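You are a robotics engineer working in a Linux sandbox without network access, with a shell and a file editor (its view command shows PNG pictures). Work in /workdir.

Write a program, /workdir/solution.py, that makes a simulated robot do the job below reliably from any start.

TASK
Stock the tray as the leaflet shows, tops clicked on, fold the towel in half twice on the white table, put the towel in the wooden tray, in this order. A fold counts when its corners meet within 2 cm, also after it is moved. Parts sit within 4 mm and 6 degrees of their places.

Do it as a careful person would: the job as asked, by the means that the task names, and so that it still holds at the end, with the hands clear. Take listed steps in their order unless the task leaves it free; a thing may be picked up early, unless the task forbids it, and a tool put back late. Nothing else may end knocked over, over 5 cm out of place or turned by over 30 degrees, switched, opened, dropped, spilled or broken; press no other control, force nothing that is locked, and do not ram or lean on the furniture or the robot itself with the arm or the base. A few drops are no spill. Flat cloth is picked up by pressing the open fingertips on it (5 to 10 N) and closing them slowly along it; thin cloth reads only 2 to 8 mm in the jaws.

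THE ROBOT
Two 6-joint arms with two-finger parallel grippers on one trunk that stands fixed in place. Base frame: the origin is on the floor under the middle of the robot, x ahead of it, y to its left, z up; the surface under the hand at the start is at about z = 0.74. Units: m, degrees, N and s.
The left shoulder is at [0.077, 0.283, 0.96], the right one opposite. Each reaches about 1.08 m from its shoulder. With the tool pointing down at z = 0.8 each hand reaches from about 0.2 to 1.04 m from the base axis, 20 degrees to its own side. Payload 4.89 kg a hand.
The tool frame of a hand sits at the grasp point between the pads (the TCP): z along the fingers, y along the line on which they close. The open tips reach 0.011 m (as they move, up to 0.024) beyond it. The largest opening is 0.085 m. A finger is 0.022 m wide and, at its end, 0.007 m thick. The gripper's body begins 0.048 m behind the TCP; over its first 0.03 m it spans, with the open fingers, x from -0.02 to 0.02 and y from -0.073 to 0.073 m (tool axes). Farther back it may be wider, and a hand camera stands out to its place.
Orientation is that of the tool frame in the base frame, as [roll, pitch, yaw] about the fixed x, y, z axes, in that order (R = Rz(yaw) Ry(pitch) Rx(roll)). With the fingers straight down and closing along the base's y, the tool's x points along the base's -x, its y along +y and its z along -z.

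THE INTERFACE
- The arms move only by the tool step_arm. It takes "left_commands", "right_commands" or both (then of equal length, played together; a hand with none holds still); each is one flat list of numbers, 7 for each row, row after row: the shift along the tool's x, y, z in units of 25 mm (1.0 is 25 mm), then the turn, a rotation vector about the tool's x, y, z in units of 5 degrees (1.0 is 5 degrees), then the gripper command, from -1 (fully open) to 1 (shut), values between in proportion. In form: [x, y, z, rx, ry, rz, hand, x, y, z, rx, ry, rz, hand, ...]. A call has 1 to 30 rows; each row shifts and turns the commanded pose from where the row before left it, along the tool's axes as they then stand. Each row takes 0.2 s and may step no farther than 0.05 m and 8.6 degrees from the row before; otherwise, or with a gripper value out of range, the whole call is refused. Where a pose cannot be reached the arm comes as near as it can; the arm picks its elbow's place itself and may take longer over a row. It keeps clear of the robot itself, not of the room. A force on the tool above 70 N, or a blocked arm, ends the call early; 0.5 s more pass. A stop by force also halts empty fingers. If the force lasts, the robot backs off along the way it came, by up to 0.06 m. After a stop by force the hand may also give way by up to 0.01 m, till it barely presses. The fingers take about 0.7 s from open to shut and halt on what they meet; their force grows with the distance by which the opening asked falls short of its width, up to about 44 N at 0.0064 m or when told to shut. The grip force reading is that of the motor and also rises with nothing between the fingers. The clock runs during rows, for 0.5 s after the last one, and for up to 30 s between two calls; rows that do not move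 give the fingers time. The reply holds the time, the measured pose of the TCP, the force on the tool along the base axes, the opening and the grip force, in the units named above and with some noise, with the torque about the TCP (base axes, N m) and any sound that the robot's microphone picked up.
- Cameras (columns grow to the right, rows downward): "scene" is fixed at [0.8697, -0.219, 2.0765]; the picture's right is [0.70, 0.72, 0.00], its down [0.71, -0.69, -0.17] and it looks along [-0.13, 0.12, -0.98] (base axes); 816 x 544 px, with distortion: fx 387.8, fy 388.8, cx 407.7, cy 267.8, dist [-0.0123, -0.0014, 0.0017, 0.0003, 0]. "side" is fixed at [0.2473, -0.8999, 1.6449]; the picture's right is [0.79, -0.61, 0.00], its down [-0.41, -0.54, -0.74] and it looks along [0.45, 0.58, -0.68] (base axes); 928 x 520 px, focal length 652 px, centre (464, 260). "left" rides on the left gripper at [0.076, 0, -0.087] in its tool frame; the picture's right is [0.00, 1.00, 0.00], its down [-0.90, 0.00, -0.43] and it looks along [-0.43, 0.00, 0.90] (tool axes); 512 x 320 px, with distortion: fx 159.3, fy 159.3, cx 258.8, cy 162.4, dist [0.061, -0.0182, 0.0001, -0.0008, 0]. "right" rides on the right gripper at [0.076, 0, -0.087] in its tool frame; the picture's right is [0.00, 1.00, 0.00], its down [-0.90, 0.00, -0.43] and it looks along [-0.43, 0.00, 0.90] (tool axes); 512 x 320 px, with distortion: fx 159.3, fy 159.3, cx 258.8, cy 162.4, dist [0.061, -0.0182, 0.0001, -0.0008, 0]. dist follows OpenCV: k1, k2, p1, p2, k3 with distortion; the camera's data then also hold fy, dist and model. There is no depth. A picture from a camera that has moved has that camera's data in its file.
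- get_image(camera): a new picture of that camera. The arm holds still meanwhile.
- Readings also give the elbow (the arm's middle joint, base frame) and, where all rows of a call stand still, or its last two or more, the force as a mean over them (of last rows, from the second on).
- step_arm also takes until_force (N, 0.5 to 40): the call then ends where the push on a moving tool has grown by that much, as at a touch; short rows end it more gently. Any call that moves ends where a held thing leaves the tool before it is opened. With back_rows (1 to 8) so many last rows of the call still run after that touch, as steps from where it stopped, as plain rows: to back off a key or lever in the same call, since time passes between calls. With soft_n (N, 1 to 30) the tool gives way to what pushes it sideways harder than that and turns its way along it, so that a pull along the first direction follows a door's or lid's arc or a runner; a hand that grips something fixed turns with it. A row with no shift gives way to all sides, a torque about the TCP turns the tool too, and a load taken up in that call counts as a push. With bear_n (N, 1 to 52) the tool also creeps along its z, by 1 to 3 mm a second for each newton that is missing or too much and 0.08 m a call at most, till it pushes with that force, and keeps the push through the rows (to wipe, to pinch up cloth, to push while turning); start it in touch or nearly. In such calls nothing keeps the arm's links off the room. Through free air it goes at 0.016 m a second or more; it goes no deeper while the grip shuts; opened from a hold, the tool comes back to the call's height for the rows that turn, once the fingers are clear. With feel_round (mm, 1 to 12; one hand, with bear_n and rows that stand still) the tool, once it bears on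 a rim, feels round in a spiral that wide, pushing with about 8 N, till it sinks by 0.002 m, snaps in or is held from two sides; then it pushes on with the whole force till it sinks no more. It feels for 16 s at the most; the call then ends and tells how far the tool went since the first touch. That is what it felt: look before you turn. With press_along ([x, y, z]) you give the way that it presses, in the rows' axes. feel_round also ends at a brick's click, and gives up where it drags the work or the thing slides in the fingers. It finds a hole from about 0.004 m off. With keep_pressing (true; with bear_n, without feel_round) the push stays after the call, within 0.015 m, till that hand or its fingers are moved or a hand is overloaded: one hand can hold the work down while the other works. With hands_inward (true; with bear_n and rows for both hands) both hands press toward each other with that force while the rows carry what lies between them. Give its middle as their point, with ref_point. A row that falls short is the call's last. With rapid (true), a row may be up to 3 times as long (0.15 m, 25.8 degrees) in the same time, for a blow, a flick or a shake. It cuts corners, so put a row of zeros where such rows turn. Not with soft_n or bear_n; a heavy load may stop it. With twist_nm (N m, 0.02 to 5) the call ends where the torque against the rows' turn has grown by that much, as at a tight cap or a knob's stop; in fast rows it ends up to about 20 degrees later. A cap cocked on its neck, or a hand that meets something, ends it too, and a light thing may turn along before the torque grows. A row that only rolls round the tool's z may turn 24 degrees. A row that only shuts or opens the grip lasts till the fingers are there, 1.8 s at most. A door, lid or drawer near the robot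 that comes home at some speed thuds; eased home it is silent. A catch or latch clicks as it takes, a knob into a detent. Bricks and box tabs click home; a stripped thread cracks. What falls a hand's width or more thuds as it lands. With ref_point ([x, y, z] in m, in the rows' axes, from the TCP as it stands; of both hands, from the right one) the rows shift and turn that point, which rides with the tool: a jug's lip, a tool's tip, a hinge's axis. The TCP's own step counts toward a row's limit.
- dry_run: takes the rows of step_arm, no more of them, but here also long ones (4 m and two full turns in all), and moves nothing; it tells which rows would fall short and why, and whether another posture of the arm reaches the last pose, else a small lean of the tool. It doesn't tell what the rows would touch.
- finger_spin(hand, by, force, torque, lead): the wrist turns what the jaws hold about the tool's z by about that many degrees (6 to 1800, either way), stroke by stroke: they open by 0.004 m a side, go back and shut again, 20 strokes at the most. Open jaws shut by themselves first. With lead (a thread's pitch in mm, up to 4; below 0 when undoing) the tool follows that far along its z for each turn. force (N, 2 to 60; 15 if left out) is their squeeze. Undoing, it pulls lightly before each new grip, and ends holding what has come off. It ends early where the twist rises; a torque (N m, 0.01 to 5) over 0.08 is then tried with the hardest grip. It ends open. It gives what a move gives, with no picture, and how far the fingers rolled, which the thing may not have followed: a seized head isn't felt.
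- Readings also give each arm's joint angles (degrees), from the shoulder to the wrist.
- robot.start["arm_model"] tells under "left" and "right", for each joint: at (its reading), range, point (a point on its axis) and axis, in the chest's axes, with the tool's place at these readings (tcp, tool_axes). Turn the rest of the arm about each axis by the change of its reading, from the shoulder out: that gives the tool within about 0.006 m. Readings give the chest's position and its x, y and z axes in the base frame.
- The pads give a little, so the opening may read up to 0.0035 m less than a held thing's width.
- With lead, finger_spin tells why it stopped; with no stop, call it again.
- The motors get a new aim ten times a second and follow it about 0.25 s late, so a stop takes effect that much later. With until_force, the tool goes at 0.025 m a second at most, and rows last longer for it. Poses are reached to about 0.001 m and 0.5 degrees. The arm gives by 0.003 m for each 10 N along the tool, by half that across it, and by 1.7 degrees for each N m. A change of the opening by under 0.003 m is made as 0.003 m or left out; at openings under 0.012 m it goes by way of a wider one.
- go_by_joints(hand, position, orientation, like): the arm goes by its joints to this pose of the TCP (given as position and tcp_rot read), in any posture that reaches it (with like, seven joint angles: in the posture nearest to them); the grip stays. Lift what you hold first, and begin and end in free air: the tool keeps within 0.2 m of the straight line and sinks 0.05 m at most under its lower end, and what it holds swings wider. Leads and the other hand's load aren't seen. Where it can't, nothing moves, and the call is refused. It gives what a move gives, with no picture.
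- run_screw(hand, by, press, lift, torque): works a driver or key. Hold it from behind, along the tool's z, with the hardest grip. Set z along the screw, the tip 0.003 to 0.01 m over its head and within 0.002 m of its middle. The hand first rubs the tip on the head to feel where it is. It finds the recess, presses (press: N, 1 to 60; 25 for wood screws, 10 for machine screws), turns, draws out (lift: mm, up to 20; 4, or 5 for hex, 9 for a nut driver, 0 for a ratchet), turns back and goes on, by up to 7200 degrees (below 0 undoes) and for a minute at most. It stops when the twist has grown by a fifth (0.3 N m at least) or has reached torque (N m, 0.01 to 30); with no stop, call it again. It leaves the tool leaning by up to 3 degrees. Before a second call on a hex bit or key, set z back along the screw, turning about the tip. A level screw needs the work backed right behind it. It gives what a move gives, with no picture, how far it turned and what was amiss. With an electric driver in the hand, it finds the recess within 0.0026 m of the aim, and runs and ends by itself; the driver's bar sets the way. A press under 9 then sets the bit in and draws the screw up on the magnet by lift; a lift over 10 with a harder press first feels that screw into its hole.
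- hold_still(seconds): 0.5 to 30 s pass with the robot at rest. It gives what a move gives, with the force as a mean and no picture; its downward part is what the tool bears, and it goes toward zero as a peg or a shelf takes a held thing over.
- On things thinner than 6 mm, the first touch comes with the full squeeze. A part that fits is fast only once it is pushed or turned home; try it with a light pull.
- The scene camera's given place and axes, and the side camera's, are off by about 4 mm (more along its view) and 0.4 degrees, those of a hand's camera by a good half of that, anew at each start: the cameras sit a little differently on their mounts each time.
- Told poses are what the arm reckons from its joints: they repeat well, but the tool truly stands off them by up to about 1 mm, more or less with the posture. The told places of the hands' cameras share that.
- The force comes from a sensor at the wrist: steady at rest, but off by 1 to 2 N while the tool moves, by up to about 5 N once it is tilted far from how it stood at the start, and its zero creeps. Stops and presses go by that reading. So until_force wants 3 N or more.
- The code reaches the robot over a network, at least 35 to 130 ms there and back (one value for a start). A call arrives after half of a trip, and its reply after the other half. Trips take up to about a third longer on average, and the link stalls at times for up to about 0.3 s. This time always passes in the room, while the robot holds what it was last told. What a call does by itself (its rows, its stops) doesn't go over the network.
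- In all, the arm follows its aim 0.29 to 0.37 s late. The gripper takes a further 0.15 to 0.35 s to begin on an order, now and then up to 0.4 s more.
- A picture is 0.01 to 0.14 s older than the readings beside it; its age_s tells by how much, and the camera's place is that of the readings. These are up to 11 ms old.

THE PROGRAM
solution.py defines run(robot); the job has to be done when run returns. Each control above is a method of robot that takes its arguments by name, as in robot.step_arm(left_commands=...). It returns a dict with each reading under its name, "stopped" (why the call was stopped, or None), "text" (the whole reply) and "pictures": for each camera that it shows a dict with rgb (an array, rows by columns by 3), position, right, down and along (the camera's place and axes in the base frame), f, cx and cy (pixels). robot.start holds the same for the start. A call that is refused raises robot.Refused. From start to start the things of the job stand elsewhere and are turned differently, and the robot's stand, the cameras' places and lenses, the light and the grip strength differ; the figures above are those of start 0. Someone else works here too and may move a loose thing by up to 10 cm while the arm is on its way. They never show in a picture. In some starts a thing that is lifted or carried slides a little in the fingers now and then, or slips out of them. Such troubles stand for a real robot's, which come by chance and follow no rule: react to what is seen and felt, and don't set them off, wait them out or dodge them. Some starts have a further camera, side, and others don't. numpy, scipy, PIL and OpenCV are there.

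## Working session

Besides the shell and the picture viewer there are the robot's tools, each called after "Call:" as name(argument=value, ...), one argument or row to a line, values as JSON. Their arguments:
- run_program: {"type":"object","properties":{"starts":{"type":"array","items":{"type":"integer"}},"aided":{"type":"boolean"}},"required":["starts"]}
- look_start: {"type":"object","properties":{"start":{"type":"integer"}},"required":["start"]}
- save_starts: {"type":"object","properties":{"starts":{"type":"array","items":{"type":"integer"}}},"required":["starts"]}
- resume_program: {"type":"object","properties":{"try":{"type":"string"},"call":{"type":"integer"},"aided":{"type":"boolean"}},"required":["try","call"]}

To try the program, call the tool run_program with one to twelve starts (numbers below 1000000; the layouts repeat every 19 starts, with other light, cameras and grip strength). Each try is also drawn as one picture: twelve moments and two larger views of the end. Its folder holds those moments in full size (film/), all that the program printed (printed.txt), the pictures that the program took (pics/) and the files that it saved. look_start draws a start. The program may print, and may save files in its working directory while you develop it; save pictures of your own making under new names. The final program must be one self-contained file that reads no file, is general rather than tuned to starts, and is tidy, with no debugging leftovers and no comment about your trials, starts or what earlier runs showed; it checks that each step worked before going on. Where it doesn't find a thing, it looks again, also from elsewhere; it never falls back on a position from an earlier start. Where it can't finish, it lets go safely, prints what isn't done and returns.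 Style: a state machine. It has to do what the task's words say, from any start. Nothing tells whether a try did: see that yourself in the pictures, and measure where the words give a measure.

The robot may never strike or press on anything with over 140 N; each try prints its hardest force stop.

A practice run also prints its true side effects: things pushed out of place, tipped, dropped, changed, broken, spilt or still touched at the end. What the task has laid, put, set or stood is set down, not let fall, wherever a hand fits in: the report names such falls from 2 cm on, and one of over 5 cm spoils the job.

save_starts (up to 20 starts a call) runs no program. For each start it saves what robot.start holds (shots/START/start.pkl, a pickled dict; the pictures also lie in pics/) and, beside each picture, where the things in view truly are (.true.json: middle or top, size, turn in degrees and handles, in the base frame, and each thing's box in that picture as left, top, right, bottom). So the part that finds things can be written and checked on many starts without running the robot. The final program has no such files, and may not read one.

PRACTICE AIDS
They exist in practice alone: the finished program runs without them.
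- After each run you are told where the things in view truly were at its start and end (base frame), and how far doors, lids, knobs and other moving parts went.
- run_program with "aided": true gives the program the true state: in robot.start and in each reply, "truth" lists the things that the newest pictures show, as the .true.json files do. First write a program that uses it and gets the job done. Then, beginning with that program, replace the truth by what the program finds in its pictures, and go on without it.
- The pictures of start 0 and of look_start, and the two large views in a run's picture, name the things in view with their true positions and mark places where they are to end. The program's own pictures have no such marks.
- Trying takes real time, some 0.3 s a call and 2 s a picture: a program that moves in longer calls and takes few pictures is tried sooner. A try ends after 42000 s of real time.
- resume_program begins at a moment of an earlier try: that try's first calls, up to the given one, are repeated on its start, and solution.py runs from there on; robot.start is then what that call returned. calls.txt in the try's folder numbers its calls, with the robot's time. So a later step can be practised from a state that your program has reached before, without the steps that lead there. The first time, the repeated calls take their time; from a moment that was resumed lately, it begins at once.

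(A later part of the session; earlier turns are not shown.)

```bash
cd /workdir && cat dev/src/f_cloth.py dev/src/g_clothworker.py
```

```text
# ---------------------------------------------------------------- seeing the towel

LONG, SHORT, CHECK = 0.44, 0.293, 0.0493
LONG_MARGINS, SHORT_MARGINS = (0.0075, 0.039), (0.015, 0.0305)     # from an edge to the first stripe along it
PATTERNS = [(a, b)[::order] for a in LONG_MARGINS for b in SHORT_MARGINS for order in (1, -1)]


def redness(colours):
    """0 off the towel's stripes, about 0.5 on them and 1 where they cross."""
    excess = (colours[..., 0] - colours[..., 1]) / (colours[..., :2].sum(-1) + 0.03)
    return np.float32(tints(colours)["towel"] * np.interp(excess, [0.04, 0.15, 0.55], [0, 0.5, 1]))


def largest(mask, link):
    """The largest patch of a mask, its pieces linked over the kernel link."""
    count, labels, stats, _ = cv2.connectedComponentsWithStats(cv2.dilate(np.uint8(mask), link))
    return mask & (labels == 1 + stats[1:, cv2.CC_STAT_AREA].argmax()) if count > 1 else mask


def edge_ways(outward):
    """The ways out over the two edges of a corner that points toward this bearing."""
    return np.array([heading(outward + a)[:2] for a in (-45, 45)])


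@dataclass
class Corner:
    point: np.ndarray
    pattern: tuple      # the margins at the edges to the right and to the left of the way in which it points
    flaw: float         # the area (mm2) on which the stripes are not as on a flat corner

    @property
    def neat(self):
        return self.flaw < 70


class Cloth:
    """The towel as a view sees it lying round a point."""

    def __init__(self, view, point, reach=0.2):
        self.chart, self.z = Chart(point - reach, point + reach, 0.001), point[2]
        colours, self.seen = self.chart.draw(view, self.z)
        self.red = redness(colours) * self.seen
        stripes = largest(cv2.morphologyEx(np.uint8(self.red > 0.22), cv2.MORPH_OPEN, self.chart.disc(0.002)) > 0, self.chart.disc(0.004))
        _, _, stats, middles = cv2.connectedComponentsWithStats(np.uint8(stripes & (self.red > 0.72)))
        self.crossings = self.chart.low + middles[1:][stats[1:, cv2.CC_STAT_AREA] > 70, ::-1] * self.chart.step
        self.points = self.chart.xy[stripes]
        if len(self.crossings) < 3:
            raise Trouble("the towel is not where it should be")

    def extreme(self, outward):
        """The red point that stands out farthest toward this bearing."""
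        return at(self.points[np.argsort(self.points @ heading(outward)[:2])[-12:]].mean(0), self.z)

    def outline(self, outward):
        """The corner of all that is red, for cloth that lies about square to the table."""
        near = self.points[np.linalg.norm(self.points - self.extreme(outward)[:2], axis=1) < 0.065]
        signs = np.sign(heading(outward)[:2])
        return at(np.sort(near * signs, axis=0)[-10:].mean(0) * signs, self.z)

    def crossing(self, near):
        return self.crossings[np.linalg.norm(self.crossings - near, axis=1).argmin()]

    def fit(self, crossing, outward, pattern, border):
        """The corner of this pattern beyond a crossing. border: the width that is to be bare round it."""
        ways = edge_ways(outward)
        steps = np.array([crossing - self.crossing(crossing - CHECK * way) for way in ways]) / CHECK
        if np.linalg.norm(steps - ways, axis=1).max() > 0.5 or min(pattern) < 0:
            return Corner(self.extreme(outward), pattern, np.inf)
        point = crossing + pattern @ unit(steps)
        inside = np.stack(np.meshgrid(*[np.arange(-border, a + CHECK + 0.008, 0.001) for a in pattern]), -1)
        off = np.abs((inside - pattern + CHECK / 2) % CHECK - CHECK / 2).min(-1)
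        places = crossing + (pattern - inside) @ steps
        red, seen = self.chart.read(self.red, places) > 0.25, self.chart.read(self.seen, places) > 0.5
        wrong = np.where(red, (off > 0.0115) | (inside.min(-1) < -0.003), (off < 0.005) & (inside.min(-1) > 0.003) & seen)
        return Corner(at(point, self.z), pattern, np.count_nonzero(wrong))

    def corner(self, outward):
        """The corner of a single layer that points toward this bearing."""
        crossing = self.crossings[(self.crossings @ heading(outward)[:2]).argmax()]
        best = min((self.fit(crossing, outward, pattern, 0.02) for pattern in PATTERNS), key=lambda corner: corner.flaw)
        return best if best.neat else Corner(self.extreme(180 + (outward - 180) * 2 / 3), best.pattern, best.flaw)

    def stacked(self, outward):
        """The corner of several layers that points toward this bearing. Its stripes may be five times as flawed."""
        point, ways = self.outline(outward), edge_ways(outward)
        crossing = self.crossing(point[:2] - 0.037 * ways.sum(0))
        pattern = tuple(ways @ (point[:2] - crossing))
        corner = self.fit(crossing, outward, pattern, 0.02)
        return Corner(point, pattern, corner.flaw / 5)

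    def uppermost(self, outward, near, pattern):
        """The corner of the uppermost layer, which has this pattern and lies near that point."""
        return self.fit(self.crossing(near[:2] - pattern @ edge_ways(outward)), outward, pattern, 0.0)

    def flattened(self, outward, near, pattern):
        """Where a corner that is held up near that point would lie flat, told from a crossing well inside it."""
        inner = near[:2] - (np.array(pattern) + CHECK) @ edge_ways(outward)
        return near + at(self.crossing(inner) - inner, 0)


def hanging(view, top):
    """The rays to the stripes of the cloth that hangs from top, and where they pass its plumb line; None if it is not seen."""
    red = cv2.morphologyEx(np.uint8((redness(view.rgb / view.white) > 0.1) * view.free), cv2.MORPH_OPEN, np.ones((2, 2)))
    rays, ahead = view.rays(np.dstack(np.indices(red.shape, float)[::-1])), at(top - view.position, 0)
    points = view.position + rays * (ahead @ ahead / np.maximum(rays @ ahead, 1e-6))[..., None]
    cloth = largest((red > 0) & (np.linalg.norm((points - top)[..., :2], axis=-1) < 0.13) & (points[..., 2] > top[2] - 0.55), np.ones((25, 25)))
    return points[cloth] if np.count_nonzero(cloth) > 100 else None


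def lowest_end(views, top):
    """Where the stripes of the cloth that hangs from top end, and how wide each view sees it just above."""
    rows, ends, widths = list(0.05 * np.c_[np.eye(2), top[:2]]), [], []
    for view in views:
        points = hanging(view, top)
        if points is None:
            return None, []
        end = points[np.argsort(points[:, 2])[:15]].mean(0)
        across = unit(np.cross(UP, end - view.position))
        rows.append([*across[:2], across @ end])
        ends.append(end)
        widths.append(np.ptp(points[points[:, 2] < end[2] + 0.03] @ across))
    xy = np.linalg.lstsq(np.array(rows)[:, :2], np.array(rows)[:, 2], rcond=None)[0]
    heights = [v.position[2] + (end - v.position)[2] * apart(xy, v.position) / apart(end, v.position) for v, end in zip(views, ends)]
    return at(xy, np.median(heights)), widths


# ---------------------------------------------------------------- handling the towel

OUTWARD = {"left": 135, "right": 225}
HANG_Z, DIP = 1.53, 50


def level_grip(swing, camera):
    """Fingers ahead, swung to the left by swing, one over the other; camera: 1 if it is on their left, else -1."""
    return turn(UP, swing) @ np.c_[camera * LEFT, camera * UP, AHEAD]


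def upright_grip(yaw, lean):
    """The grip that has the fingers down, with this yaw and leaning to the left, when it is dipped by 90 degrees."""
    return turn(LEFT, -90) @ turn(AHEAD, lean) @ tool(yaw)


FACE_GRIPS = {hand: level_grip(-15 * SIDE[hand], SIDE[hand]) for hand in HANDS}
TIP_GRIPS = {hand: upright_grip(-50 * SIDE[hand], -12 * SIDE[hand]) for hand in HANDS}


def tipped(point, R, opening=0.0):
    """The pose in which the tip of the lower finger is at the point."""
    return point + R[:, 1] * np.sign(R[2, 1]) * opening / 2 - R[:, 2] * tip_reach(opening), R


def reaching(hand, point, swing, back=0.0, pitch=77):
    """The pose with nearly level fingers that stands back from a point."""
    R = tool(azimuth(hand, point) + (swing - 10) * SIDE[hand], pitch)
    return point - back * R[:, 2], R


class ClothWorker(Worker):
    """The moves that the towel needs. They are made in the free lane between the tray and the holder."""

    def __init__(self, robot):
        super().__init__(robot)
        self.grips, self.lines = {}, {}

    def spot(self, ahead, across=0.0, height=0.0):
        """A point given from the middle of the lane at the table's front edge."""
        room = self.room
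        middle = room.tray[1] + TRAY[1] / 2 + 0.24
        return np.array([room.table[0] - TABLE[0] / 2 + ahead, middle + across, TABLE_Z + height])

    def holds(self, hand):
        return self.rig.opening[hand] == 0 and self.rig.width(hand) > 0.0007

    def tip(self, hand):
        p, R = self.rig.pose(hand)
        return p + R[:, 2] * tip_reach(0)

    def both(self, *stages, **options):
        """Moves the hands together through stages, each a pose for every moving hand."""
        return self.rig.move({hand: [stage[hand] for stage in stages] for hand in stages[0]}, **options)

    def carry(self, *stages, **options):
        stopped = self.both(*stages, **options)
        if stopped or not all(self.holds(hand) for hand in stages[0]):
            raise Trouble(f"the towel got away on its way ({stopped})")

    def lifted(self, hands, z):
        return {hand: raised(self.rig.pose(hand), max(z - self.rig.pose(hand)[0][2], 0)) for hand in hands}

    def cloths(self, points, reach=0.2):
        """Looks straight down on the towel round a point with each hand."""
        aside = max(0.34 - apart(*points.values()), 0) / 2 if len(points) > 1 else 0.0
        self.both(self.lifted(points, 0.86),
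                  {hand: leaning(hand, at(p + [CAMERA[0], aside * SIDE[hand], 0], 0.94), 0) for hand, p in points.items()}, rest=1)
        return {hand: Cloth(self.view(hand), p, reach) for hand, p in points.items()}

    def pinch(self, hand, point, yaw, opening, top):
        """Presses the open fingertips on cloth that lies no higher than top, and closes them along it."""
        rig = self.rig
        p, R = leaning(hand, at(point, TABLE_Z + 0.08), yaw)
        pose = at(point, TABLE_Z + 0.011 * abs(R[2, 0]) + opening / 2 * abs(R[2, 1])) - R[:, 2] * tip_reach(opening), R
        self.both(self.lifted([hand], 0.86), {hand: raised(pose, top + 0.04)}, {hand: raised(pose, top)}, openings={hand: opening}, rest=1)
        rig.go(hand, raised(pose, -0.004), pace=0.08, until_force=4)
        rig.play({hand: [rig.pose(hand)] * 11}, {hand: np.r_[opening, np.linspace(opening, 0, 8), 0, 0]}, bear_n=7, press_along=(-R[2]).tolist())
        return self.holds(hand)

    def pinch_up(self):
        """Pinches the towel, wherever and however it lies. Returns the hand that has it."""
        room = self.room
        self.travel(OPEN, **{hand: self.safe(hand, self.spot(0.2, 0.22 * SIDE[hand], 0.3)) for hand in HANDS})
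        chart = Chart(room.table - TABLE / 2, room.table + TABLE / 2, 0.004)
        mask = towel_mask(chart, [self.view(camera) for camera in (*HANDS, "scene")], TABLE_Z + 0.02)
        for part in room.loose:
            mask &= ~chart.near(part.middle(), 0.04)
        depth = cv2.distanceTransform(np.pad(np.uint8(mask), 1), cv2.DIST_L2, 3)[1:-1, 1:-1] * chart.step
        for level, xy in chart.peaks(depth, 12, 0.03):
            for hand in sorted(HANDS, key=lambda hand: -SIDE[hand] * (xy[1] - self.spot(0, -0.17)[1])):
                yaw = azimuth(hand, xy)
                poses = [leaning(hand, at(xy, z), yaw) for z in (0.89, TRAY_TOP + 0.03)]
                if level > 0.02 and room.clearance(hand, poses, hand_spheres(0.05), towel=False) > 0.005:
                    self.travel(**{hand: poses[0], OTHER[hand]: PARKED[OTHER[hand]]})
                    if not self.pinch(hand, xy, yaw, 0.05, 0.06):
                        raise Trouble("the towel did not come up in the jaws")
                    return hand
        raise Trouble("no place is seen at which the towel can be taken")

    def lay_heap(self, hand, point):
        """Lets the towel that hangs from a hand sink onto this point, and lets go of it."""
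        high = leaning(hand, at(point, 1.33))
        self.rig.go(hand, within(hand, self.lifted([hand], 1.33)[hand]), high, pace=0.4, rest=4)
        self.rig.go(hand, leaning(hand, at(point, 0.85)), pace=0.35)
        self.rig.grip(hand, 0.05)
        self.rig.shift(hand, 0.06 * UP)

    def press_on(self, points, yaw=0):
        """Sets shut fingertips on the cloth at these points."""
        poses = {hand: tipped(p, turn(UP, yaw) @ turn(AHEAD, -12 * SIDE[hand]) @ tool()) for hand, p in points.items()}
        self.both(self.lifted(points, 0.83), *({hand: raised(pose, z) for hand, pose in poses.items()} for z in (0.05, 0.012)),
                  openings=dict.fromkeys(points, 0.0), rest=1)
        self.both({hand: raised(pose, -0.01) for hand, pose in poses.items()}, pace=0.06, until_force=3)
        self.rig.play({hand: [self.rig.pose(hand)] * 5 for hand in points}, bear_n=4)

    def slide(self, points, goals):
        """Slides the towel so that its near corners go from points to goals."""
        self.press_on({hand: p + [0.055, -0.035 * SIDE[hand], 0] for hand, p in points.items()})
        self.both({hand: (self.rig.pose(hand)[0] + at(goals[hand] - p, 0), self.rig.pose(hand)[1]) for hand, p in points.items()},
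                  pace=0.25, bear_n=4, rest=1)

    def bring_out(self, points, goals, find):
        """Slides the near corners over the table's edge. Returns where find(cloth, hand) then sees them."""
        for _ in range(4):
            self.slide(points, goals)
            points = {hand: find(cloth, hand) for hand, cloth in self.cloths(goals).items()}
            if all((np.abs(p - goals[hand])[:2] < [0.004, 0.015]).all() for hand, p in points.items()):
                return points
        raise Trouble("the towel does not slide to the table's edge")

    def stage(self, ahead, height, dip, opening=0.0):
        """The poses with the lower fingertips at this place, each hand on its line and with its grip, dipped as far as it can be."""
        options = [{hand: tipped(self.spot(ahead, 0, height) * [1, 0, 1] + self.lines[hand] * LEFT, turn(LEFT, dip + change) @ grip, opening)
                    for hand, grip in self.grips.items()} for change in sorted(range(-24, 25, 3), key=abs)]
        return next((poses for poses in options if all(posture(hand, pose, 32, 159) for hand, pose in poses.items())), options[0])

    def scoop(self, lines):
        """Takes cloth that stands over the table's edge by its faces, from below. Returns whether each hand has it."""
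        rig, self.grips, self.lines, face = self.rig, FACE_GRIPS, lines, -0.005
        self.both(self.lifted(HANDS, 0.86), self.stage(-0.04, 0.07, DIP + 10, OPEN), self.stage(-0.04, 0.0, DIP, OPEN),
                  openings=dict.fromkeys(HANDS, OPEN), rest=1)
        self.both(self.stage(-0.036, -0.033, DIP, OPEN), self.stage(face - 0.008, -0.033, DIP, OPEN), pace=0.3)
        if self.both(self.stage(face, -0.033, DIP, OPEN), pace=0.05, until_force=4):
            face -= 0.006
            self.both(self.stage(face, -0.033, DIP, OPEN))
        self.both(self.stage(face, 0.009, DIP, OPEN), self.stage(0.005, 0.011, DIP, OPEN), pace=0.15)
        widths = np.r_[np.linspace(OPEN, 0, 8)[1:], 0, 0]
        rig.play({hand: [self.stage(0.005, 0.011, DIP, w)[hand] for w in widths] for hand in HANDS}, dict.fromkeys(HANDS, widths))
        return all(self.holds(hand) for hand in HANDS)

    def let_slide(self, away):
        """Raises the upper fingers and draws the lower ones from under the cloth."""
        rig, widths = self.rig, np.array([0.01, 0.02, 0.03, 0.03])
        rig.play({hand: [tipped(self.tip(hand), rig.pose(hand)[1], w) for w in (0, *widths[:-1])] for hand in HANDS}, dict.fromkeys(HANDS, widths))
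        self.both({hand: (rig.pose(hand)[0] + away, rig.pose(hand)[1]) for hand in HANDS}, pace=0.25)

    def stretch(self, most):
        """Draws the hands apart till the cloth between them is just straight. Returns how far apart they are then."""
        rig = self.rig

        def spread(gap):
            more = (gap - apart(self.tip("left"), self.tip("right"))) / 2
            return {hand: (rig.pose(hand)[0] + more * SIDE[hand] * LEFT, rig.pose(hand)[1]) for hand in HANDS}

        self.both(spread(most), pace=0.08, until_force=3)
        self.carry(spread(apart(self.tip("left"), self.tip("right")) - 0.004), pace=0.1)
        self.lines = {hand: self.tip(hand)[1] for hand in HANDS}
        return self.lines["left"] - self.lines["right"]

    def drape(self, hang, height):
        """Lowers the hanging towel before the table's edge and draws it over the edge, till the hands are far out at this height."""
        self.carry(self.stage(-0.035, hang + 0.06, 90), pace=0.4, rest=3)
        self.carry(self.stage(-0.035, 0.18, 90), self.stage(0.07, 0.14, 90), self.stage(0.2, height + 0.03, 90), self.stage(0.285, height, 90),
                   pace=0.33, rest=1)
```

```bash
cd /workdir && grep -v -E "step_arm|view" runs/013_start3/log.txt | awk '/STATE stocked/{p=1} p' | cut -c1-220 | head -60
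```

```text
[636|537|c256] STATE stocked []
[636|537|c256] STATE gather []
[726|558|c265]   pinch left True [567, -20] 8.2
[726|558|c265] STATE hang []
[771|566|c268]   TRUE [[406,52,501],[308,21,575],[382,114,674],[279,28,623]] L:c2[66, 81, 87]
[771|566|c268] STATE take_tip []
[806|572|c275]   lowest_end ([841, 22, 1249], 265, 'c0 err [-2, 0, 7]') [36, 46, 52]
[894|590|c279]   TRUE [[408,55,503],[309,19,575],[377,116,672],[278,29,623]] L:c2[70, 81, 83] R:c0[24, 0, -20]
[894|590|c279] STATE swap []
[930|595|c281] STATE hang []
[946|598|c283]   TRUE [[290,57,767],[249,141,629],[354,137,353],[261,199,461]] R:c0[23, 0, -19]
[946|598|c283] STATE take_tip []
[976|604|c290]   lowest_end ([791, 69, 1103], 416, 'c2 err [8, -8, 12]') [68, 88, 83]
[1067|622|c294]   TRUE [[290,57,767],[243,120,625],[385,110,354],[239,165,452]] L:c2[26, 7, 8] R:c0[23, 0, -19]
[1067|622|c294] STATE lay_diagonal []
[1131|633|c297]   stretch 506
[1182|643|c300]   TRUE [[274,-209,109],[287,15,40],[269,332,79],[226,174,2]] L:c2[27, 0, 9] R:c0[19, 0, -21]
[1182|643|c300] STATE take_flap []
[1183|643|c301] TROUBLE in take_flap the towel is not where it should be
[1183|643|c301] TROUBLE in take_flap the towel is not where it should be
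[1183|643|c301] STATE regroup []
[1196|646|c303] STATE hang []
[1220|652|c305]   TRUE [[326,22,334],[411,46,416],[310,62,751],[310,103,622]] L:c2[27, 6, 7]
[1220|652|c305] STATE take_tip []
[1246|658|c312]   lowest_end ([763, -22, 1079], 439, 'c0 err [1, 6, 5]') [67, 52, 69]
[1320|676|c316]   TRUE [[324,9,337],[412,41,416],[310,61,751],[311,103,621]] L:c2[27, 5, 7] R:c0[22, 0, -25]
[1320|676|c316] STATE lay_diagonal []
[1367|686|c319]   stretch 502
[1408|696|c322]   TRUE [[272,-213,113],[176,-60,1],[266,330,77],[228,156,1]] L:c2[28, -1, 8] R:c0[21, 0, -26]
[1408|696|c322] STATE take_flap []
[1409|696|c323] TROUBLE in take_flap the towel is not where it should be
[1409|696|c323] TROUBLE in take_flap the towel is not where it should be
[1409|696|c323] STATE regroup []
[1420|699|c325] STATE hang []
[1442|705|c327]   TRUE [[317,-6,332],[373,113,412],[308,61,751],[293,51,613]] L:c2[29, 5, 3]
[1442|705|c327] STATE take_tip []
[1467|711|c334]   lowest_end ([756, -48, 1078], 439, 'c0 err [2, 5, 5]') [75, 61, 34]
[1557|732|c338]   TRUE [[328,-7,332],[358,102,409],[307,61,750],[291,46,612]] L:c2[30, 5, 2] R:c0[25, -1, -11]
[1557|732|c338] STATE lay_diagonal []
[1608|743|c341]   stretch 511
[1650|752|c344]   TRUE [[270,-215,96],[161,-44,1],[265,335,80],[218,175,2]] L:c2[29, -3, 7] R:c0[24, 0, -10]
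[1650|752|c344] STATE take_flap []
[1651|752|c345] TROUBLE in take_flap the towel is not where it should be
[1651|752|c345] TROUBLE in take_flap the towel is not where it should be
[1651|752|c345] STATE regroup []
[1662|756|c347] STATE hang []
[1684|762|c349]   TRUE [[327,-10,333],[327,107,410],[304,65,754],[277,32,617]] L:c2[28, 7, 2]
[1684|762|c349] STATE take_tip []
[1707|768|c356]   lowest_end ([769, -48, 1080], 440, 'c0 err [1, 5, 5]') [47, 62, 62]
[1792|790|c360]   TRUE [[339,-16,338],[324,99,409],[303,65,754],[279,26,617]] L:c2[29, 6, 1] R:c0[19, -1, -16]
[1792|790|c360] STATE lay_diagonal []
[1847|802|c363]   stretch 515
[1886|812|c366]   TRUE [[273,-217,103],[183,-56,1],[264,335,81],[228,157,1]] L:c2[29, -3, 5] R:c0[19, 0, -17]
[1886|812|c366] STATE take_flap []
[1887|812|c367] TROUBLE in take_flap the towel is not where it should be
[1887|812|c367] TROUBLE in take_flap the towel is not where it should be
[1887|812|c367] STATE regroup []
[1897|815|c369] STATE hang []
[1918|820|c371]   TRUE [[343,-2,328],[329,112,407],[303,64,753],[285,33,609]] L:c2[29, 6, 0]
[1918|820|c371] STATE take_tip []
```

```bash
cd /workdir && awk -F'|c' '{split($2,a,"]"); if (a[1]>=296 && a[1]<=303) print}' runs/013_start3/log.txt | cut -c1-250; cat dev/pv.py; cat dev/top.py; cat dev/crop.py; cat dev/ld.py
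```

```text
[1127|628|c296]     step_arm 20 {'until_force': 3} L [534.7, 286.8, 1163.8] F[-0.5, -2.0, -0.4] w2.0 R [535.8, -232.1, 1164.3] F[0.0, 1.3, 0.2] w2.4 
[1131|632|c297]     step_arm 1  L [534.9, 285.1, 1163.7] F[-1.1, -1.7, -0.1] w2.0 R [536.4, -230.8, 1164.1] F[-0.2, 0.5, 0.1] w2.0 
[1131|633|c297]   stretch 506
[1147|633|c298]     step_arm 12  L [400.2, 284.7, 1064.6] F[-0.5, -2.0, -0.1] w2.0 R [400.4, -230.0, 1064.1] F[-0.2, 1.3, 0.2] w2.0 
[1180|636|c299]     step_arm 30  L [721.5, 285.8, 856.4] F[-1.3, -2.4, 0.1] w2.0 R [721.4, -228.3, 856.6] F[-0.3, 1.4, 0.8] w2.0 
[1182|643|c300]     view 48 scene
[1182|643|c300]   TRUE [[274,-209,109],[287,15,40],[269,332,79],[226,174,2]] L:c2[27, 0, 9] R:c0[19, 0, -21]
[1182|643|c300] STATE take_flap []
[1183|643|c301]     view 49 left
[1183|643|c301] TROUBLE in take_flap the towel is not where it should be
[1183|643|c301] TROUBLE in take_flap the towel is not where it should be
[1183|643|c301] STATE regroup []
[1190|643|c302]     step_arm 1  R [721.9, -229.2, 856.9] F[0.2, 0.4, 1.3] w40.1 
[1196|645|c303]     step_arm 4  L [721.7, 286.1, 950.2] F[-0.7, -0.8, -0.4] w2.0 R [721.0, -228.5, 950.1] F[0.2, -0.5, 1.0] w40.1 
[1196|646|c303] STATE hang []
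"""pv.py run:viewnumber ... -> view/out.png montage of stored views"""
import sys,pickle,cv2,numpy as np
def get(run,k): return pickle.load(open(f'/workdir/runs/{run}/views/{int(k):03d}.pkl','rb'))
def mont(ims,labels,cols,scale=1,out='/workdir/view/out.png'):
    h=max(i.shape[0] for i in ims); w=max(i.shape[1] for i in ims); rows=(len(ims)+cols-1)//cols
    M=np.zeros((rows*h,cols*w,3),np.uint8)
    for n,(i,l) in enumerate(zip(ims,labels)):
        i=np.ascontiguousarray(i).copy(); cv2.putText(i,str(l),(3,14),0,0.5,(0,255,255),1); r,c=divmod(n,cols); M[r*h:r*h+i.shape[0],c*w:c*w+i.shape[1]]=i
    if scale!=1: M=cv2.resize(M,None,fx=scale,fy=scale,interpolation=cv2.INTER_CUBIC if scale>1 else cv2.INTER_AREA)
    cv2.imwrite(out,M[...,::-1])
if __name__=='__main__':
    cols=int(sys.argv[1]); ims=[];ls=[]
    for a in sys.argv[2:]:
        run,ks=a.split(':')
        for k in ks.split(','):
            v=get(run,k); im=v['rgb']; ims.append(im[:230] if v['camera'] in('left','right') else cv2.resize(im,(512,int(512*im.shape[0]/im.shape[1])))); ls.append(f'{run[4:]} {k} {v["camera"]}')
    mont(ims,ls,cols)
"""top.py cols run:k+k,k ... -> rectified top views (x up, y left) round the towel"""
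import sys; sys.path.insert(0,'/workdir/dev')
from ld import *
import pv,os
def top(run,ks,z=0.743,step=0.001,size=(.42,.6)):
    vs=[view(run,k) for k in ks.split('+')]; t=[t for v in vs for t in (v.truth or []) if t['name']=='towel']
    c=np.array(t[0]['own_corners']); m=(c.min(0)+c.max(0))[:2]/2; size=np.maximum(np.ptp(c,axis=0)[:2]+.1,.3)
    ch=Chart(m-size/2,m+size/2,step); tot=0;W=1e-9
    for v in vs:
        col,seen=ch.draw(v,z); w=(seen+1e-4)*(col.sum(2)>0)*np.exp(-(np.linalg.norm(ch.xy-v.position[:2],axis=-1)/.07)**2/4); tot=tot+col*w[...,None]; W=W+w[...,None]
    im=np.ascontiguousarray(np.uint8(np.clip(tot/W*200,0,255))[::-1,::-1])
    for i,p in enumerate(c):
        q=((p[:2]-ch.low)/step); q=(int(im.shape[1]-1-q[1]),int(im.shape[0]-1-q[0])); cv2.circle(im,q,3,(0,160,0),1); cv2.putText(im,str(i),(q[0]+4,q[1]+(i-1)*6),0,.4,(0,160,0),1)
    return im
if __name__=='__main__':
    ims=[];ls=[]
    for a in sys.argv[2:]:
        run,ks=a.split(':')
        for k in ks.split(','): ims.append(top(run,k,step=float(os.environ.get('STEP',.001)))); ls.append(f'{run} {k}')
    pv.mont(ims,ls,int(sys.argv[1]))
"""crop.py cols size run:k,k ... -> view/out.png ; crops round the towel's true corners"""
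import sys; sys.path.insert(0,'/workdir/dev')
from pv import *
import ld
cols=int(sys.argv[1]); S=int(sys.argv[2]); ims=[];ls=[]
for a in sys.argv[3:]:
    run,ks=a.split(':')
    for k in ks.split(','):
        v=ld.view(run,k); im=v.rgb.astype(np.uint8); t=[t for t in (v.truth or []) if t['name']=='towel']
        px=None
        if t:
            px=v.project(np.array(t[0]['own_corners'])); q=np.clip(px,0,[im.shape[1],im.shape[0]]); (l,tp),(r,b)=q.min(0),q.max(0); cx,cy=(l+r)/2,(tp+b)/2; h=max(r-l,b-tp,120)/2*1.25
        else: cx,cy,h=im.shape[1]/2,im.shape[0]/2,im.shape[1]/2
        M=np.array([[S/2/h,0,S/2-cx*S/2/h],[0,S/2/h,S/2-cy*S/2/h]]); o=cv2.warpAffine(im,M,(S,S),flags=cv2.INTER_CUBIC)
        if px is not None:
            for i,p in enumerate(px@M[:,:2].T+M[:,2]): cv2.circle(o,tuple(int(x) for x in p),3,(0,255,0),1); cv2.putText(o,str(i),(int(p[0])+4,int(p[1])),0,.4,(0,255,0),1)
        ims.append(o); ls.append(f'{run[4:]} {k} {v.camera}')
mont(ims,ls,cols)
import sys,pickle,glob,time; sys.path.insert(0,'/workdir/dev')
from core import *
import core
def state(f):
    d=pickle.load(open(f,'rb')); room=Room(None,None,None,None); room.__dict__.update(d['room']); room.loose=[Part(**p) for p in room.loose]; room.done=list(d['room'].get('placed',d['room'].get('done')))
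    class J(Job):
        def __init__(s): s.fallen=set(); s.room=room; s.mount=d['mount']; s.steps=d['steps']
    return J()
def states(run): return sorted(glob.glob(f'/workdir/runs/{run}/state_*.pkl'),key=lambda f:int(f.split('_')[-1][:-4]))
def view(run,k):
    d=pickle.load(open(f'/workdir/runs/{run}/views/{int(k):03d}.pkl','rb')); v=View.__new__(View); v.__dict__.update(d)
    v.rgb=v.rgb.astype(np.float32); v.free=v.free.astype(np.float32); v.slopes=slopes(v.rgb); return v
```

```bash
cd /workdir && for s in 0 1 2 3 6 8 10 12 13 16 17; do echo "== $s"; grep -E "stretch|STATE take_flap|TRUE|STATE lay_diag" runs/013_start$s/log.txt | grep -B1 "STATE take_flap" | grep TRUE | cut -c1-150; done
```

```text
== 0
[1170|674|c337]   TRUE [[275,317,97],[217,156,2],[282,-198,150],[206,-18,1]] L:c0[16, -1, -9] R:c2[1, 5, -60]
[1438|730|c359]   TRUE [[275,321,96],[208,167,2],[270,-208,120],[186,-2,1]] L:c0[16, -1, -9] R:c2[22, 1, -34]
[1697|784|c381]   TRUE [[276,329,95],[237,156,2],[268,-219,98],[175,-12,1]] L:c0[15, -1, -8] R:c2[28, 0, -12]
[1936|839|c403]   TRUE [[275,318,97],[229,151,2],[272,-213,121],[175,-18,1]] L:c0[15, 0, -9] R:c2[22, -1, -35]
[2160|892|c425]   TRUE [[276,320,97],[226,155,2],[266,-214,108],[172,-22,1]] L:c0[15, -1, -9] R:c2[30, 0, -24]
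[2399|943|c447]   TRUE [[276,322,96],[232,150,2],[267,-221,130],[185,-28,1]] L:c0[15, 0, -9] R:c2[29, 0, -45]
[2604|991|c469]   TRUE [[275,323,97],[226,158,2],[270,-217,120],[171,-20,1]] L:c0[15, -1, -10] R:c2[25, -2, -35]
[2807|1043|c491]   TRUE [[275,321,97],[232,151,2],[267,-221,127],[187,-27,1]] L:c0[14, 0, -10] R:c2[30, -1, -43]
== 1
[1131|723|c335]   TRUE [[273,-215,123],[182,-20,1],[268,341,124],[215,175,2]] L:c2[27, 1, -37] R:c0[19, 0, -37]
[1372|777|c357]   TRUE [[269,-216,113],[176,-23,1],[270,335,123],[204,178,2]] L:c2[26, 1, -37] R:c0[24, 1, -27]
[1601|830|c379]   TRUE [[271,-216,109],[187,-23,1],[269,338,123],[202,178,2]] L:c2[26, 1, -38] R:c0[23, -1, -23]
[1818|884|c401]   TRUE [[272,-212,109],[192,-25,1],[268,340,124],[202,175,2]] L:c2[27, 1, -39] R:c0[21, 0, -22]
[2020|937|c423]   TRUE [[268,-214,113],[185,-21,1],[270,339,126],[202,178,2]] L:c2[25, 1, -40] R:c0[24, 1, -28]
[2249|991|c445]   TRUE [[269,-213,109],[170,-17,1],[270,335,126],[206,168,2]] L:c2[25, 0, -40] R:c0[23, 0, -25]
[2443|1040|c467]   TRUE [[263,-214,107],[168,-14,1],[270,337,127],[204,169,2]] L:c2[25, 1, -42] R:c0[31, 1, -23]
[2652|1095|c489]   TRUE [[307,-215,98],[217,-35,1],[271,339,127],[207,172,2]] L:c2[24, 1, -42] R:c0[3, -32, -13]
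== 2
[1301|678|c314]   TRUE [[221,-59,1],[268,-220,98],[128,148,1],[272,332,116]] L:c3[21, 0, -30] R:c1[35, -8, -15]
[1499|723|c336]   TRUE [[165,-7,1],[256,-212,89],[153,111,1],[272,321,117]] L:c3[19, 0, -31] R:c1[44, 1, -6]
[1717|776|c358]   TRUE [[225,-28,1],[296,-194,148],[136,148,1],[274,333,119]] L:c3[18, 0, -32] R:c1[-14, -2, -57]
[1893|820|c380]   TRUE [[160,-17,1],[264,-218,106],[157,109,1],[275,319,118]] L:c3[17, 1, -31] R:c1[40, -6, -24]
[2084|869|c402]   TRUE [[304,-1,1],[270,-190,103],[268,54,1],[276,300,119]] L:c3[16, 0, -31] R:c1[30, -6, -18]
[2317|922|c424]   TRUE [[303,-7,1],[271,-187,95],[247,64,1],[275,299,117]] L:c3[16, 0, -31] R:c1[29, -6, -10]
[2533|971|c446]   TRUE [[290,-13,1],[250,-169,105],[258,53,1],[276,290,119]] L:c3[16, 0, -30] R:c1[32, 18, -19]
[2726|1024|c468]   TRUE [[329,-21,8],[254,-176,95],[275,56,1],[275,297,119]] L:c3[16, 0, -31] R:c1[34, 12, -8]
== 3
[1182|643|c300]   TRUE [[274,-209,109],[287,15,40],[269,332,79],[226,174,2]] L:c2[27, 0, 9] R:c0[19, 0, -21]
[1408|696|c322]   TRUE [[272,-213,113],[176,-60,1],[266,330,77],[228,156,1]] L:c2[28, -1, 8] R:c0[21, 0, -26]
[1650|752|c344]   TRUE [[270,-215,96],[161,-44,1],[265,335,80],[218,175,2]] L:c2[29, -3, 7] R:c0[24, 0, -10]
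[1886|812|c366]   TRUE [[273,-217,103],[183,-56,1],[264,335,81],[228,157,1]] L:c2[29, -3, 5] R:c0[19, 0, -17]
[2074|864|c388]   TRUE [[273,-215,109],[178,-51,1],[263,337,82],[213,146,2]] L:c2[30, -4, 5] R:c0[19, 1, -22]
[2288|918|c410]   TRUE [[271,-213,115],[204,-71,1],[260,331,81],[227,127,1]] L:c2[30, -5, 5] R:c0[22, 0, -29]
[2500|973|c432]   TRUE [[270,-214,116],[205,-67,1],[260,332,81],[232,120,1]] L:c2[30, -6, 5] R:c0[22, 0, -31]
[2701|1025|c454]   TRUE [[266,-219,106],[196,-71,1],[260,328,82],[225,120,1]] L:c2[30, -6, 3] R:c0[29, 1, -21]
== 6
[1094|602|c295]   TRUE [[269,-215,97],[217,-35,1],[262,340,100],[144,146,1]] L:c2[34, -1, -15] R:c0[24, 0, -11]
[1349|658|c317]   TRUE [[271,-214,128],[231,-43,1],[263,338,100],[152,135,1]] L:c2[34, 0, -16] R:c0[20, 2, -41]
[1570|708|c339]   TRUE [[272,-200,118],[219,-54,1],[265,331,103],[137,149,1]] L:c2[34, 0, -17] R:c0[18, 1, -32]
[1778|760|c361]   TRUE [[271,-208,117],[228,-48,1],[264,338,102],[144,146,1]] L:c2[33, 0, -17] R:c0[21, 1, -31]
[1971|811|c383]   TRUE [[266,-218,105],[220,-48,1],[265,336,102],[149,140,1]] L:c2[32, -1, -16] R:c0[29, 0, -21]
[2164|862|c405]   TRUE [[274,-210,121],[213,-42,1],[263,338,101],[147,143,1]] L:c2[31, -1, -16] R:c0[17, 1, -34]
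[2365|913|c427]   TRUE [[272,-211,120],[218,-49,1],[265,336,101],[145,144,1]] L:c2[31, -1, -16] R:c0[18, 0, -35]
[2537|959|c449]   TRUE [[269,-213,111],[212,-43,1],[266,338,103],[146,148,1]] L:c2[30, 0, -17] R:c0[25, 0, -26]
== 8
[1164|631|c295]   TRUE [[266,-210,108],[148,-34,3],[264,332,76],[223,174,1]] L:c2[36, 4, 7] R:c0[30, -1, -25]
[1534|712|c332]   TRUE [[269,-209,138],[185,-30,3],[271,330,122],[204,166,1]] L:c2[23, 0, -35] R:c0[21, 2, -52]
[1711|754|c354]   TRUE [[271,-216,108],[164,-19,3],[271,336,121],[209,155,1]] L:c2[22, 0, -36] R:c0[23, -1, -24]
[1879|797|c376]   TRUE [[270,-216,101],[167,-23,3],[273,332,123],[207,151,1]] L:c2[20, 0, -37] R:c0[25, -1, -14]
[2057|850|c398]   TRUE [[270,-215,101],[165,-20,3],[273,336,123],[196,148,1]] L:c2[19, 0, -37] R:c0[25, 0, -15]
[2286|908|c420]   TRUE [[271,-222,120],[202,-38,3],[274,334,126],[217,134,1]] L:c2[19, 0, -38] R:c0[23, -1, -36]
[2515|966|c442]   TRUE [[273,-225,108],[223,-64,2],[274,322,125],[242,108,1]] L:c2[18, 0, -38] R:c0[38, -15, -27]
[2689|1019|c464]   TRUE [[271,-216,95],[211,-51,3],[274,333,124],[277,78,20]] L:c2[17, 0, -38] R:c0[24, -1, -8]
== 10
[1127|619|c272]   TRUE [[272,-206,101],[172,-22,1],[264,327,75],[217,182,2]] L:c2[26, -5, 12] R:c0[21, 1, -14]
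[1376|675|c294]   TRUE [[270,-214,108],[153,-15,1],[274,335,77],[216,177,2]] L:c2[26, 7, 9] R:c0[21, 1, -24]
[1605|728|c316]   TRUE [[263,-216,120],[162,-26,1],[274,327,75],[216,168,2]] L:c2[26, 7, 9] R:c0[31, 2, -36]
[1816|782|c338]   TRUE [[266,-215,115],[163,-22,1],[273,331,75],[215,169,2]] L:c2[26, 8, 9] R:c0[29, 1, -30]
[2036|838|c360]   TRUE [[269,-206,92],[205,-43,1],[275,330,77],[224,160,1]] L:c2[27, 7, 9] R:c0[26, 0, -5]
[2258|891|c382]   TRUE [[267,-215,130],[164,-29,1],[275,326,77],[206,170,1]] L:c2[26, 8, 8] R:c0[27, -1, -46]
[2477|944|c404]   TRUE [[264,-217,112],[169,-27,1],[274,329,76],[217,161,1]] L:c2[26, 8, 8] R:c0[32, 1, -28]
[2695|1001|c426]   TRUE [[274,-215,75],[207,-39,1],[274,334,77],[215,164,1]] L:c2[26, 8, 8] R:c0[26, -8, 8]
== 12
[1217|706|c327]   TRUE [[283,-198,118],[190,-35,2],[263,343,105],[226,193,2]] L:c2[36, 2, -21] R:c0[3, 0, -28]
[1616|797|c364]   TRUE [[271,-209,119],[179,-12,3],[264,333,113],[246,180,1]] L:c2[31, -1, -28] R:c0[23, 0, -33]
[1943|876|c401]   TRUE [[263,-212,117],[154,-37,2],[257,327,84],[232,173,2]] L:c2[40, -2, -1] R:c0[34, -1, -33]
[2274|953|c438]   TRUE [[271,-204,125],[166,-37,1],[263,323,93],[275,196,7]] L:c2[32, -1, -8] R:c0[21, -1, -40]
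[3769|1284|c598]   TRUE [[271,-211,128],[194,-69,1],[266,325,98],[201,156,2]] L:c2[29, 0, -14] R:c0[26, -3, -43]
[3935|1332|c620]   TRUE [[265,-218,112],[152,-37,1],[266,332,100],[210,160,2]] L:c2[29, 0, -14] R:c0[32, 0, -28]
[4103|1380|c642]   TRUE [[266,-220,110],[163,-37,1],[266,337,99],[217,158,2]] L:c2[28, 0, -15] R:c0[30, 0, -26]
== 13
[1415|681|c310]   TRUE [[197,-82,1],[275,-212,79],[187,167,1],[273,322,77]] L:c3[19, 0, 11] R:c1[23, -7, 7]
[1640|734|c332]   TRUE [[205,-87,1],[261,-209,72],[177,192,1],[270,320,77]] L:c3[21, -2, 11] R:c1[33, 2, 12]
[1845|786|c354]   TRUE [[210,-88,1],[263,-207,69],[181,191,1],[269,321,79]] L:c3[21, -2, 9] R:c1[31, 2, 17]
[2060|842|c376]   TRUE [[173,-55,1],[281,-211,144],[265,157,1],[269,326,78]] L:c3[22, -2, 9] R:c1[10, -3, -57]
[2324|898|c398]   TRUE [[195,-82,1],[265,-221,104],[186,160,1],[269,321,78]] L:c3[22, -2, 9] R:c1[30, -1, -21]
[2538|950|c420]   TRUE [[206,-85,1],[257,-212,79],[180,173,1],[269,323,79]] L:c3[23, -2, 8] R:c1[36, 6, 7]
[2713|993|c442]   TRUE [[220,-92,1],[261,-213,82],[180,168,1],[269,320,78]] L:c3[23, -2, 8] R:c1[36, 1, 2]
[2900|1045|c464]   TRUE [[223,-100,1],[255,-205,86],[172,168,1],[269,316,79]] L:c3[23, -1, 7] R:c1[36, 9, -1]
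== 16
[2102|892|c406]   TRUE [[237,-72,1],[288,-217,85],[190,185,1],[270,325,106]] L:c3[24, 0, -20] R:c1[22, -23, -2]
[2332|936|c428]   TRUE [[153,-38,1],[262,-220,119],[248,142,1],[270,328,106]] L:c3[24, 0, -20] R:c1[34, 1, -36]
[2743|1028|c465]   TRUE [[205,-62,1],[269,-207,74],[209,195,1],[266,332,91]] L:c3[28, -2, -5] R:c1[28, 0, 12]
[2929|1084|c487]   TRUE [[148,-43,1],[262,-223,117],[215,150,1],[268,328,95]] L:c3[27, -1, -8] R:c1[38, -1, -34]
[3158|1148|c509]   TRUE [[253,-90,1],[263,-210,99],[207,155,1],[266,326,93]] L:c3[28, -2, -8] R:c1[33, 2, -13]
[3377|1206|c531]   TRUE [[218,-88,1],[261,-213,120],[206,149,1],[267,324,94]] L:c3[27, -2, -9] R:c1[33, 5, -34]
[3594|1262|c553]   TRUE [[252,-93,1],[271,-212,60],[200,188,1],[267,326,97]] L:c3[26, -2, -10] R:c1[31, -8, 24]
[3800|1319|c575]   TRUE [[207,-76,1],[268,-213,68],[198,189,1],[267,327,95]] L:c3[25, -2, -10] R:c1[33, -4, 17]
== 17
[1098|653|c320]   TRUE [[140,147,1],[269,335,105],[174,16,1],[269,-204,106]] L:c1[32, 6, -21] R:c3[25, 1, -20]
[1325|696|c342]   TRUE [[157,133,1],[271,337,105],[195,9,1],[267,-209,108]] L:c1[31, 7, -21] R:c3[26, 0, -24]
[1619|749|c364]   TRUE [[152,143,1],[271,342,104],[192,9,1],[271,-214,112]] L:c1[29, 6, -22] R:c3[22, 0, -27]
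[1899|802|c386]   TRUE [[152,136,1],[273,335,107],[184,10,1],[269,-208,109]] L:c1[29, 8, -21] R:c3[24, 0, -22]
[2162|854|c408]   TRUE [[152,139,1],[271,338,106],[186,12,1],[271,-207,106]] L:c1[30, 6, -22] R:c3[24, 0, -19]
[2440|906|c430]   TRUE [[142,151,1],[271,341,105],[191,12,1],[275,-204,96]] L:c1[29, 7, -22] R:c3[17, 0, -8]
[2687|959|c452]   TRUE [[151,141,1],[271,339,107],[181,16,1],[270,-209,95]] L:c1[29, 6, -23] R:c3[24, 0, -9]
[2914|1011|c474]   TRUE [[155,136,1],[272,337,107],[184,11,1],[270,-212,100]] L:c1[28, 6, -23] R:c3[24, 0, -14]
```

```bash
cd /workdir && for s in 0 1 3 6 8 10 13 17; do k=$(grep -B3 "STATE take_flap" runs/013_start$s/log.txt | grep "view" | head -1 | awk '{print $3}'); echo -n "013_start$s:$k "; done > /tmp/a; cat /tmp/a; python dev/crop.py 4 380 $(cat /tmp/a); cp view/out.png view/a.png; python dev/pv.py 2 013_start3:49 013_start0:$(( $(cut -d' ' -f1 /tmp/a | cut -d: -f2)+1 ))
```

```text
013_start0:59 013_start1:60 013_start3:48 013_start6:53 013_start8:48 013_start10:47 013_start13:54 013_start17:60 
```

View /workdir/view/a.png

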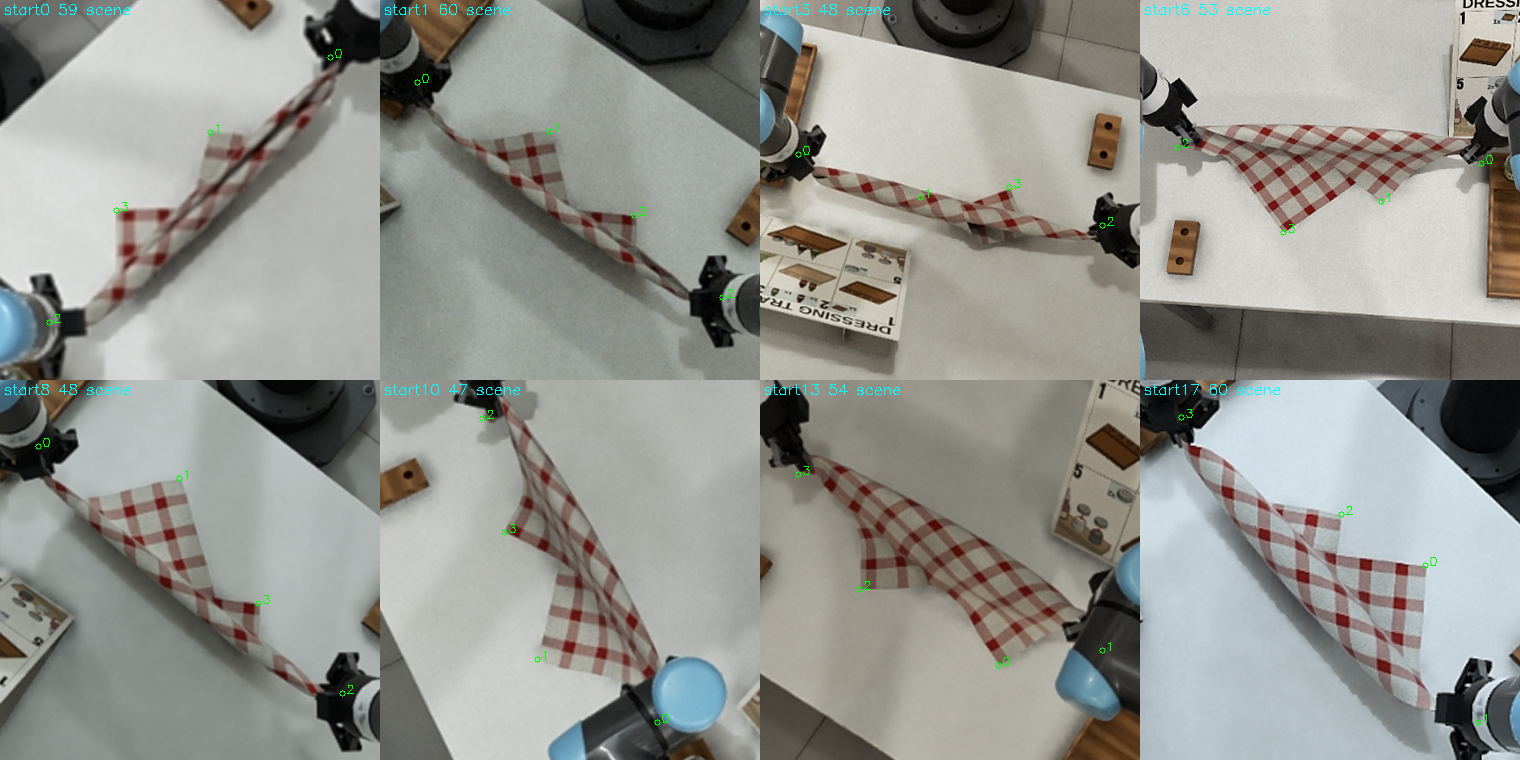

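View /workdir/view/out.png

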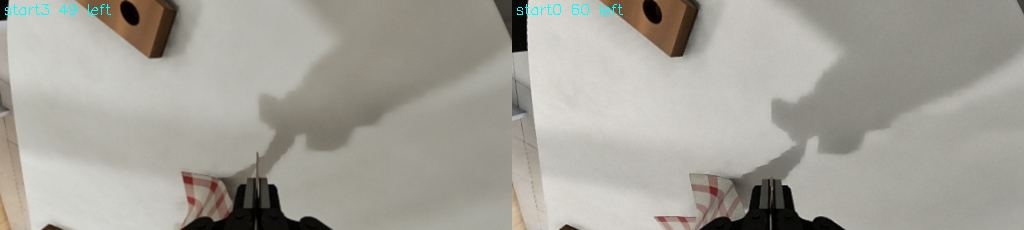

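```bash
cd /workdir && cat dev/tr.py | head -20; for s in 2 8 17; do echo == $s; python dev/tr.py runs/013_start$s "wooden tray" | tail -8 | cut -c1-200; done
```

```text
"""tr.py run -> when things truly moved (by view)"""
import sys,pickle,glob,numpy as np,re
run=sys.argv[1]; names=sys.argv[2:]
calls={int(m.group(2)):m.group(1) for m in re.finditer(r'\|c(\d+)\]\s+view (\d+)',open(f'/workdir/runs/{run}/log.txt').read())}
last={}
for f in sorted(glob.glob(f'/workdir/runs/{run}/views/*.pkl')):
    d=pickle.load(open(f,'rb')); k=int(f[-7:-4])
    for t in d['truth'] or []:
        if 'centre' in t and any(n in t['name'] for n in names):
            c=np.array(t['centre']); L=last.setdefault(t['name'],[])
            if not any(np.linalg.norm(c-o)<.002 for o in L): L.append(c); print('view',k,'call',calls.get(k),t['name'],c,t.get('yaw'),t.get('tilt'))
== 2
== 8
== 17Traceback (most recent call last):
  File "/workdir/dev/tr.py", line 4, in <module>
    calls={int(m.group(2)):m.group(1) for m in re.finditer(r'\|c(\d+)\]\s+view (\d+)',open(f'/workdir/runs/{run}/log.txt').read())}
                                                                                      ~~~~^^^^^^^^^^^^^^^^^^^^^^^^^^^^^^^^
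FileNotFoundError: [Errno 2] No such file or directory: '/workdir/runs/runs/013_start2/log.txt'
Traceback (most recent call last):
  File "/workdir/dev/tr.py", line 4, in <module>
    calls={int(m.group(2)):m.group(1) for m in re.finditer(r'\|c(\d+)\]\s+view (\d+)',open(f'/workdir/runs/{run}/log.txt').read())}
                                                                                      ~~~~^^^^^^^^^^^^^^^^^^^^^^^^^^^^^^^^
FileNotFoundError: [Errno 2] No such file or directory: '/workdir/runs/runs/013_start8/log.txt'
Traceback (most recent call last):
  File "/workdir/dev/tr.py", line 4, in <module>
    calls={int(m.group(2)):m.group(1) for m in re.finditer(r'\|c(\d+)\]\s+view (\d+)',open(f'/workdir/runs/{run}/log.txt').read())}
                                                                                      ~~~~^^^^^^^^^^^^^^^^^^^^^^^^^^^^^^^^
FileNotFoundError: [Errno 2] No such file or directory: '/workdir/runs/runs/013_start17/log.txt'
```

```bash
cd /workdir && for s in 2 8 17; do echo == $s; python dev/tr.py 013_start$s "wooden tray" | tail -8 | cut -c1-200; done
```

```text
== 2
view 3 call 5 wooden tray [ 0.669 -0.365  0.753] -90.0 0
view 70 call 358 wooden tray [ 0.685 -0.341  0.753] -93.0 0
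== 8
view 3 call 6 wooden tray [ 0.569 -0.315  0.753] -90.0 0
view 78 call 376 wooden tray [ 0.58  -0.304  0.753] -89.0 0
view 86 call 398 wooden tray [ 0.593 -0.292  0.753] -88.0 0
== 17
view 3 call 6 wooden tray [ 0.569 -0.315  0.753] -90.0 0
view 100 call 430 wooden tray [ 0.624 -0.275  0.753] -84.0 0
view 108 call 452 wooden tray [ 0.632 -0.264  0.753] -83.0 0
view 116 call 474 wooden tray [ 0.636 -0.26   0.753] -83.0 0
```

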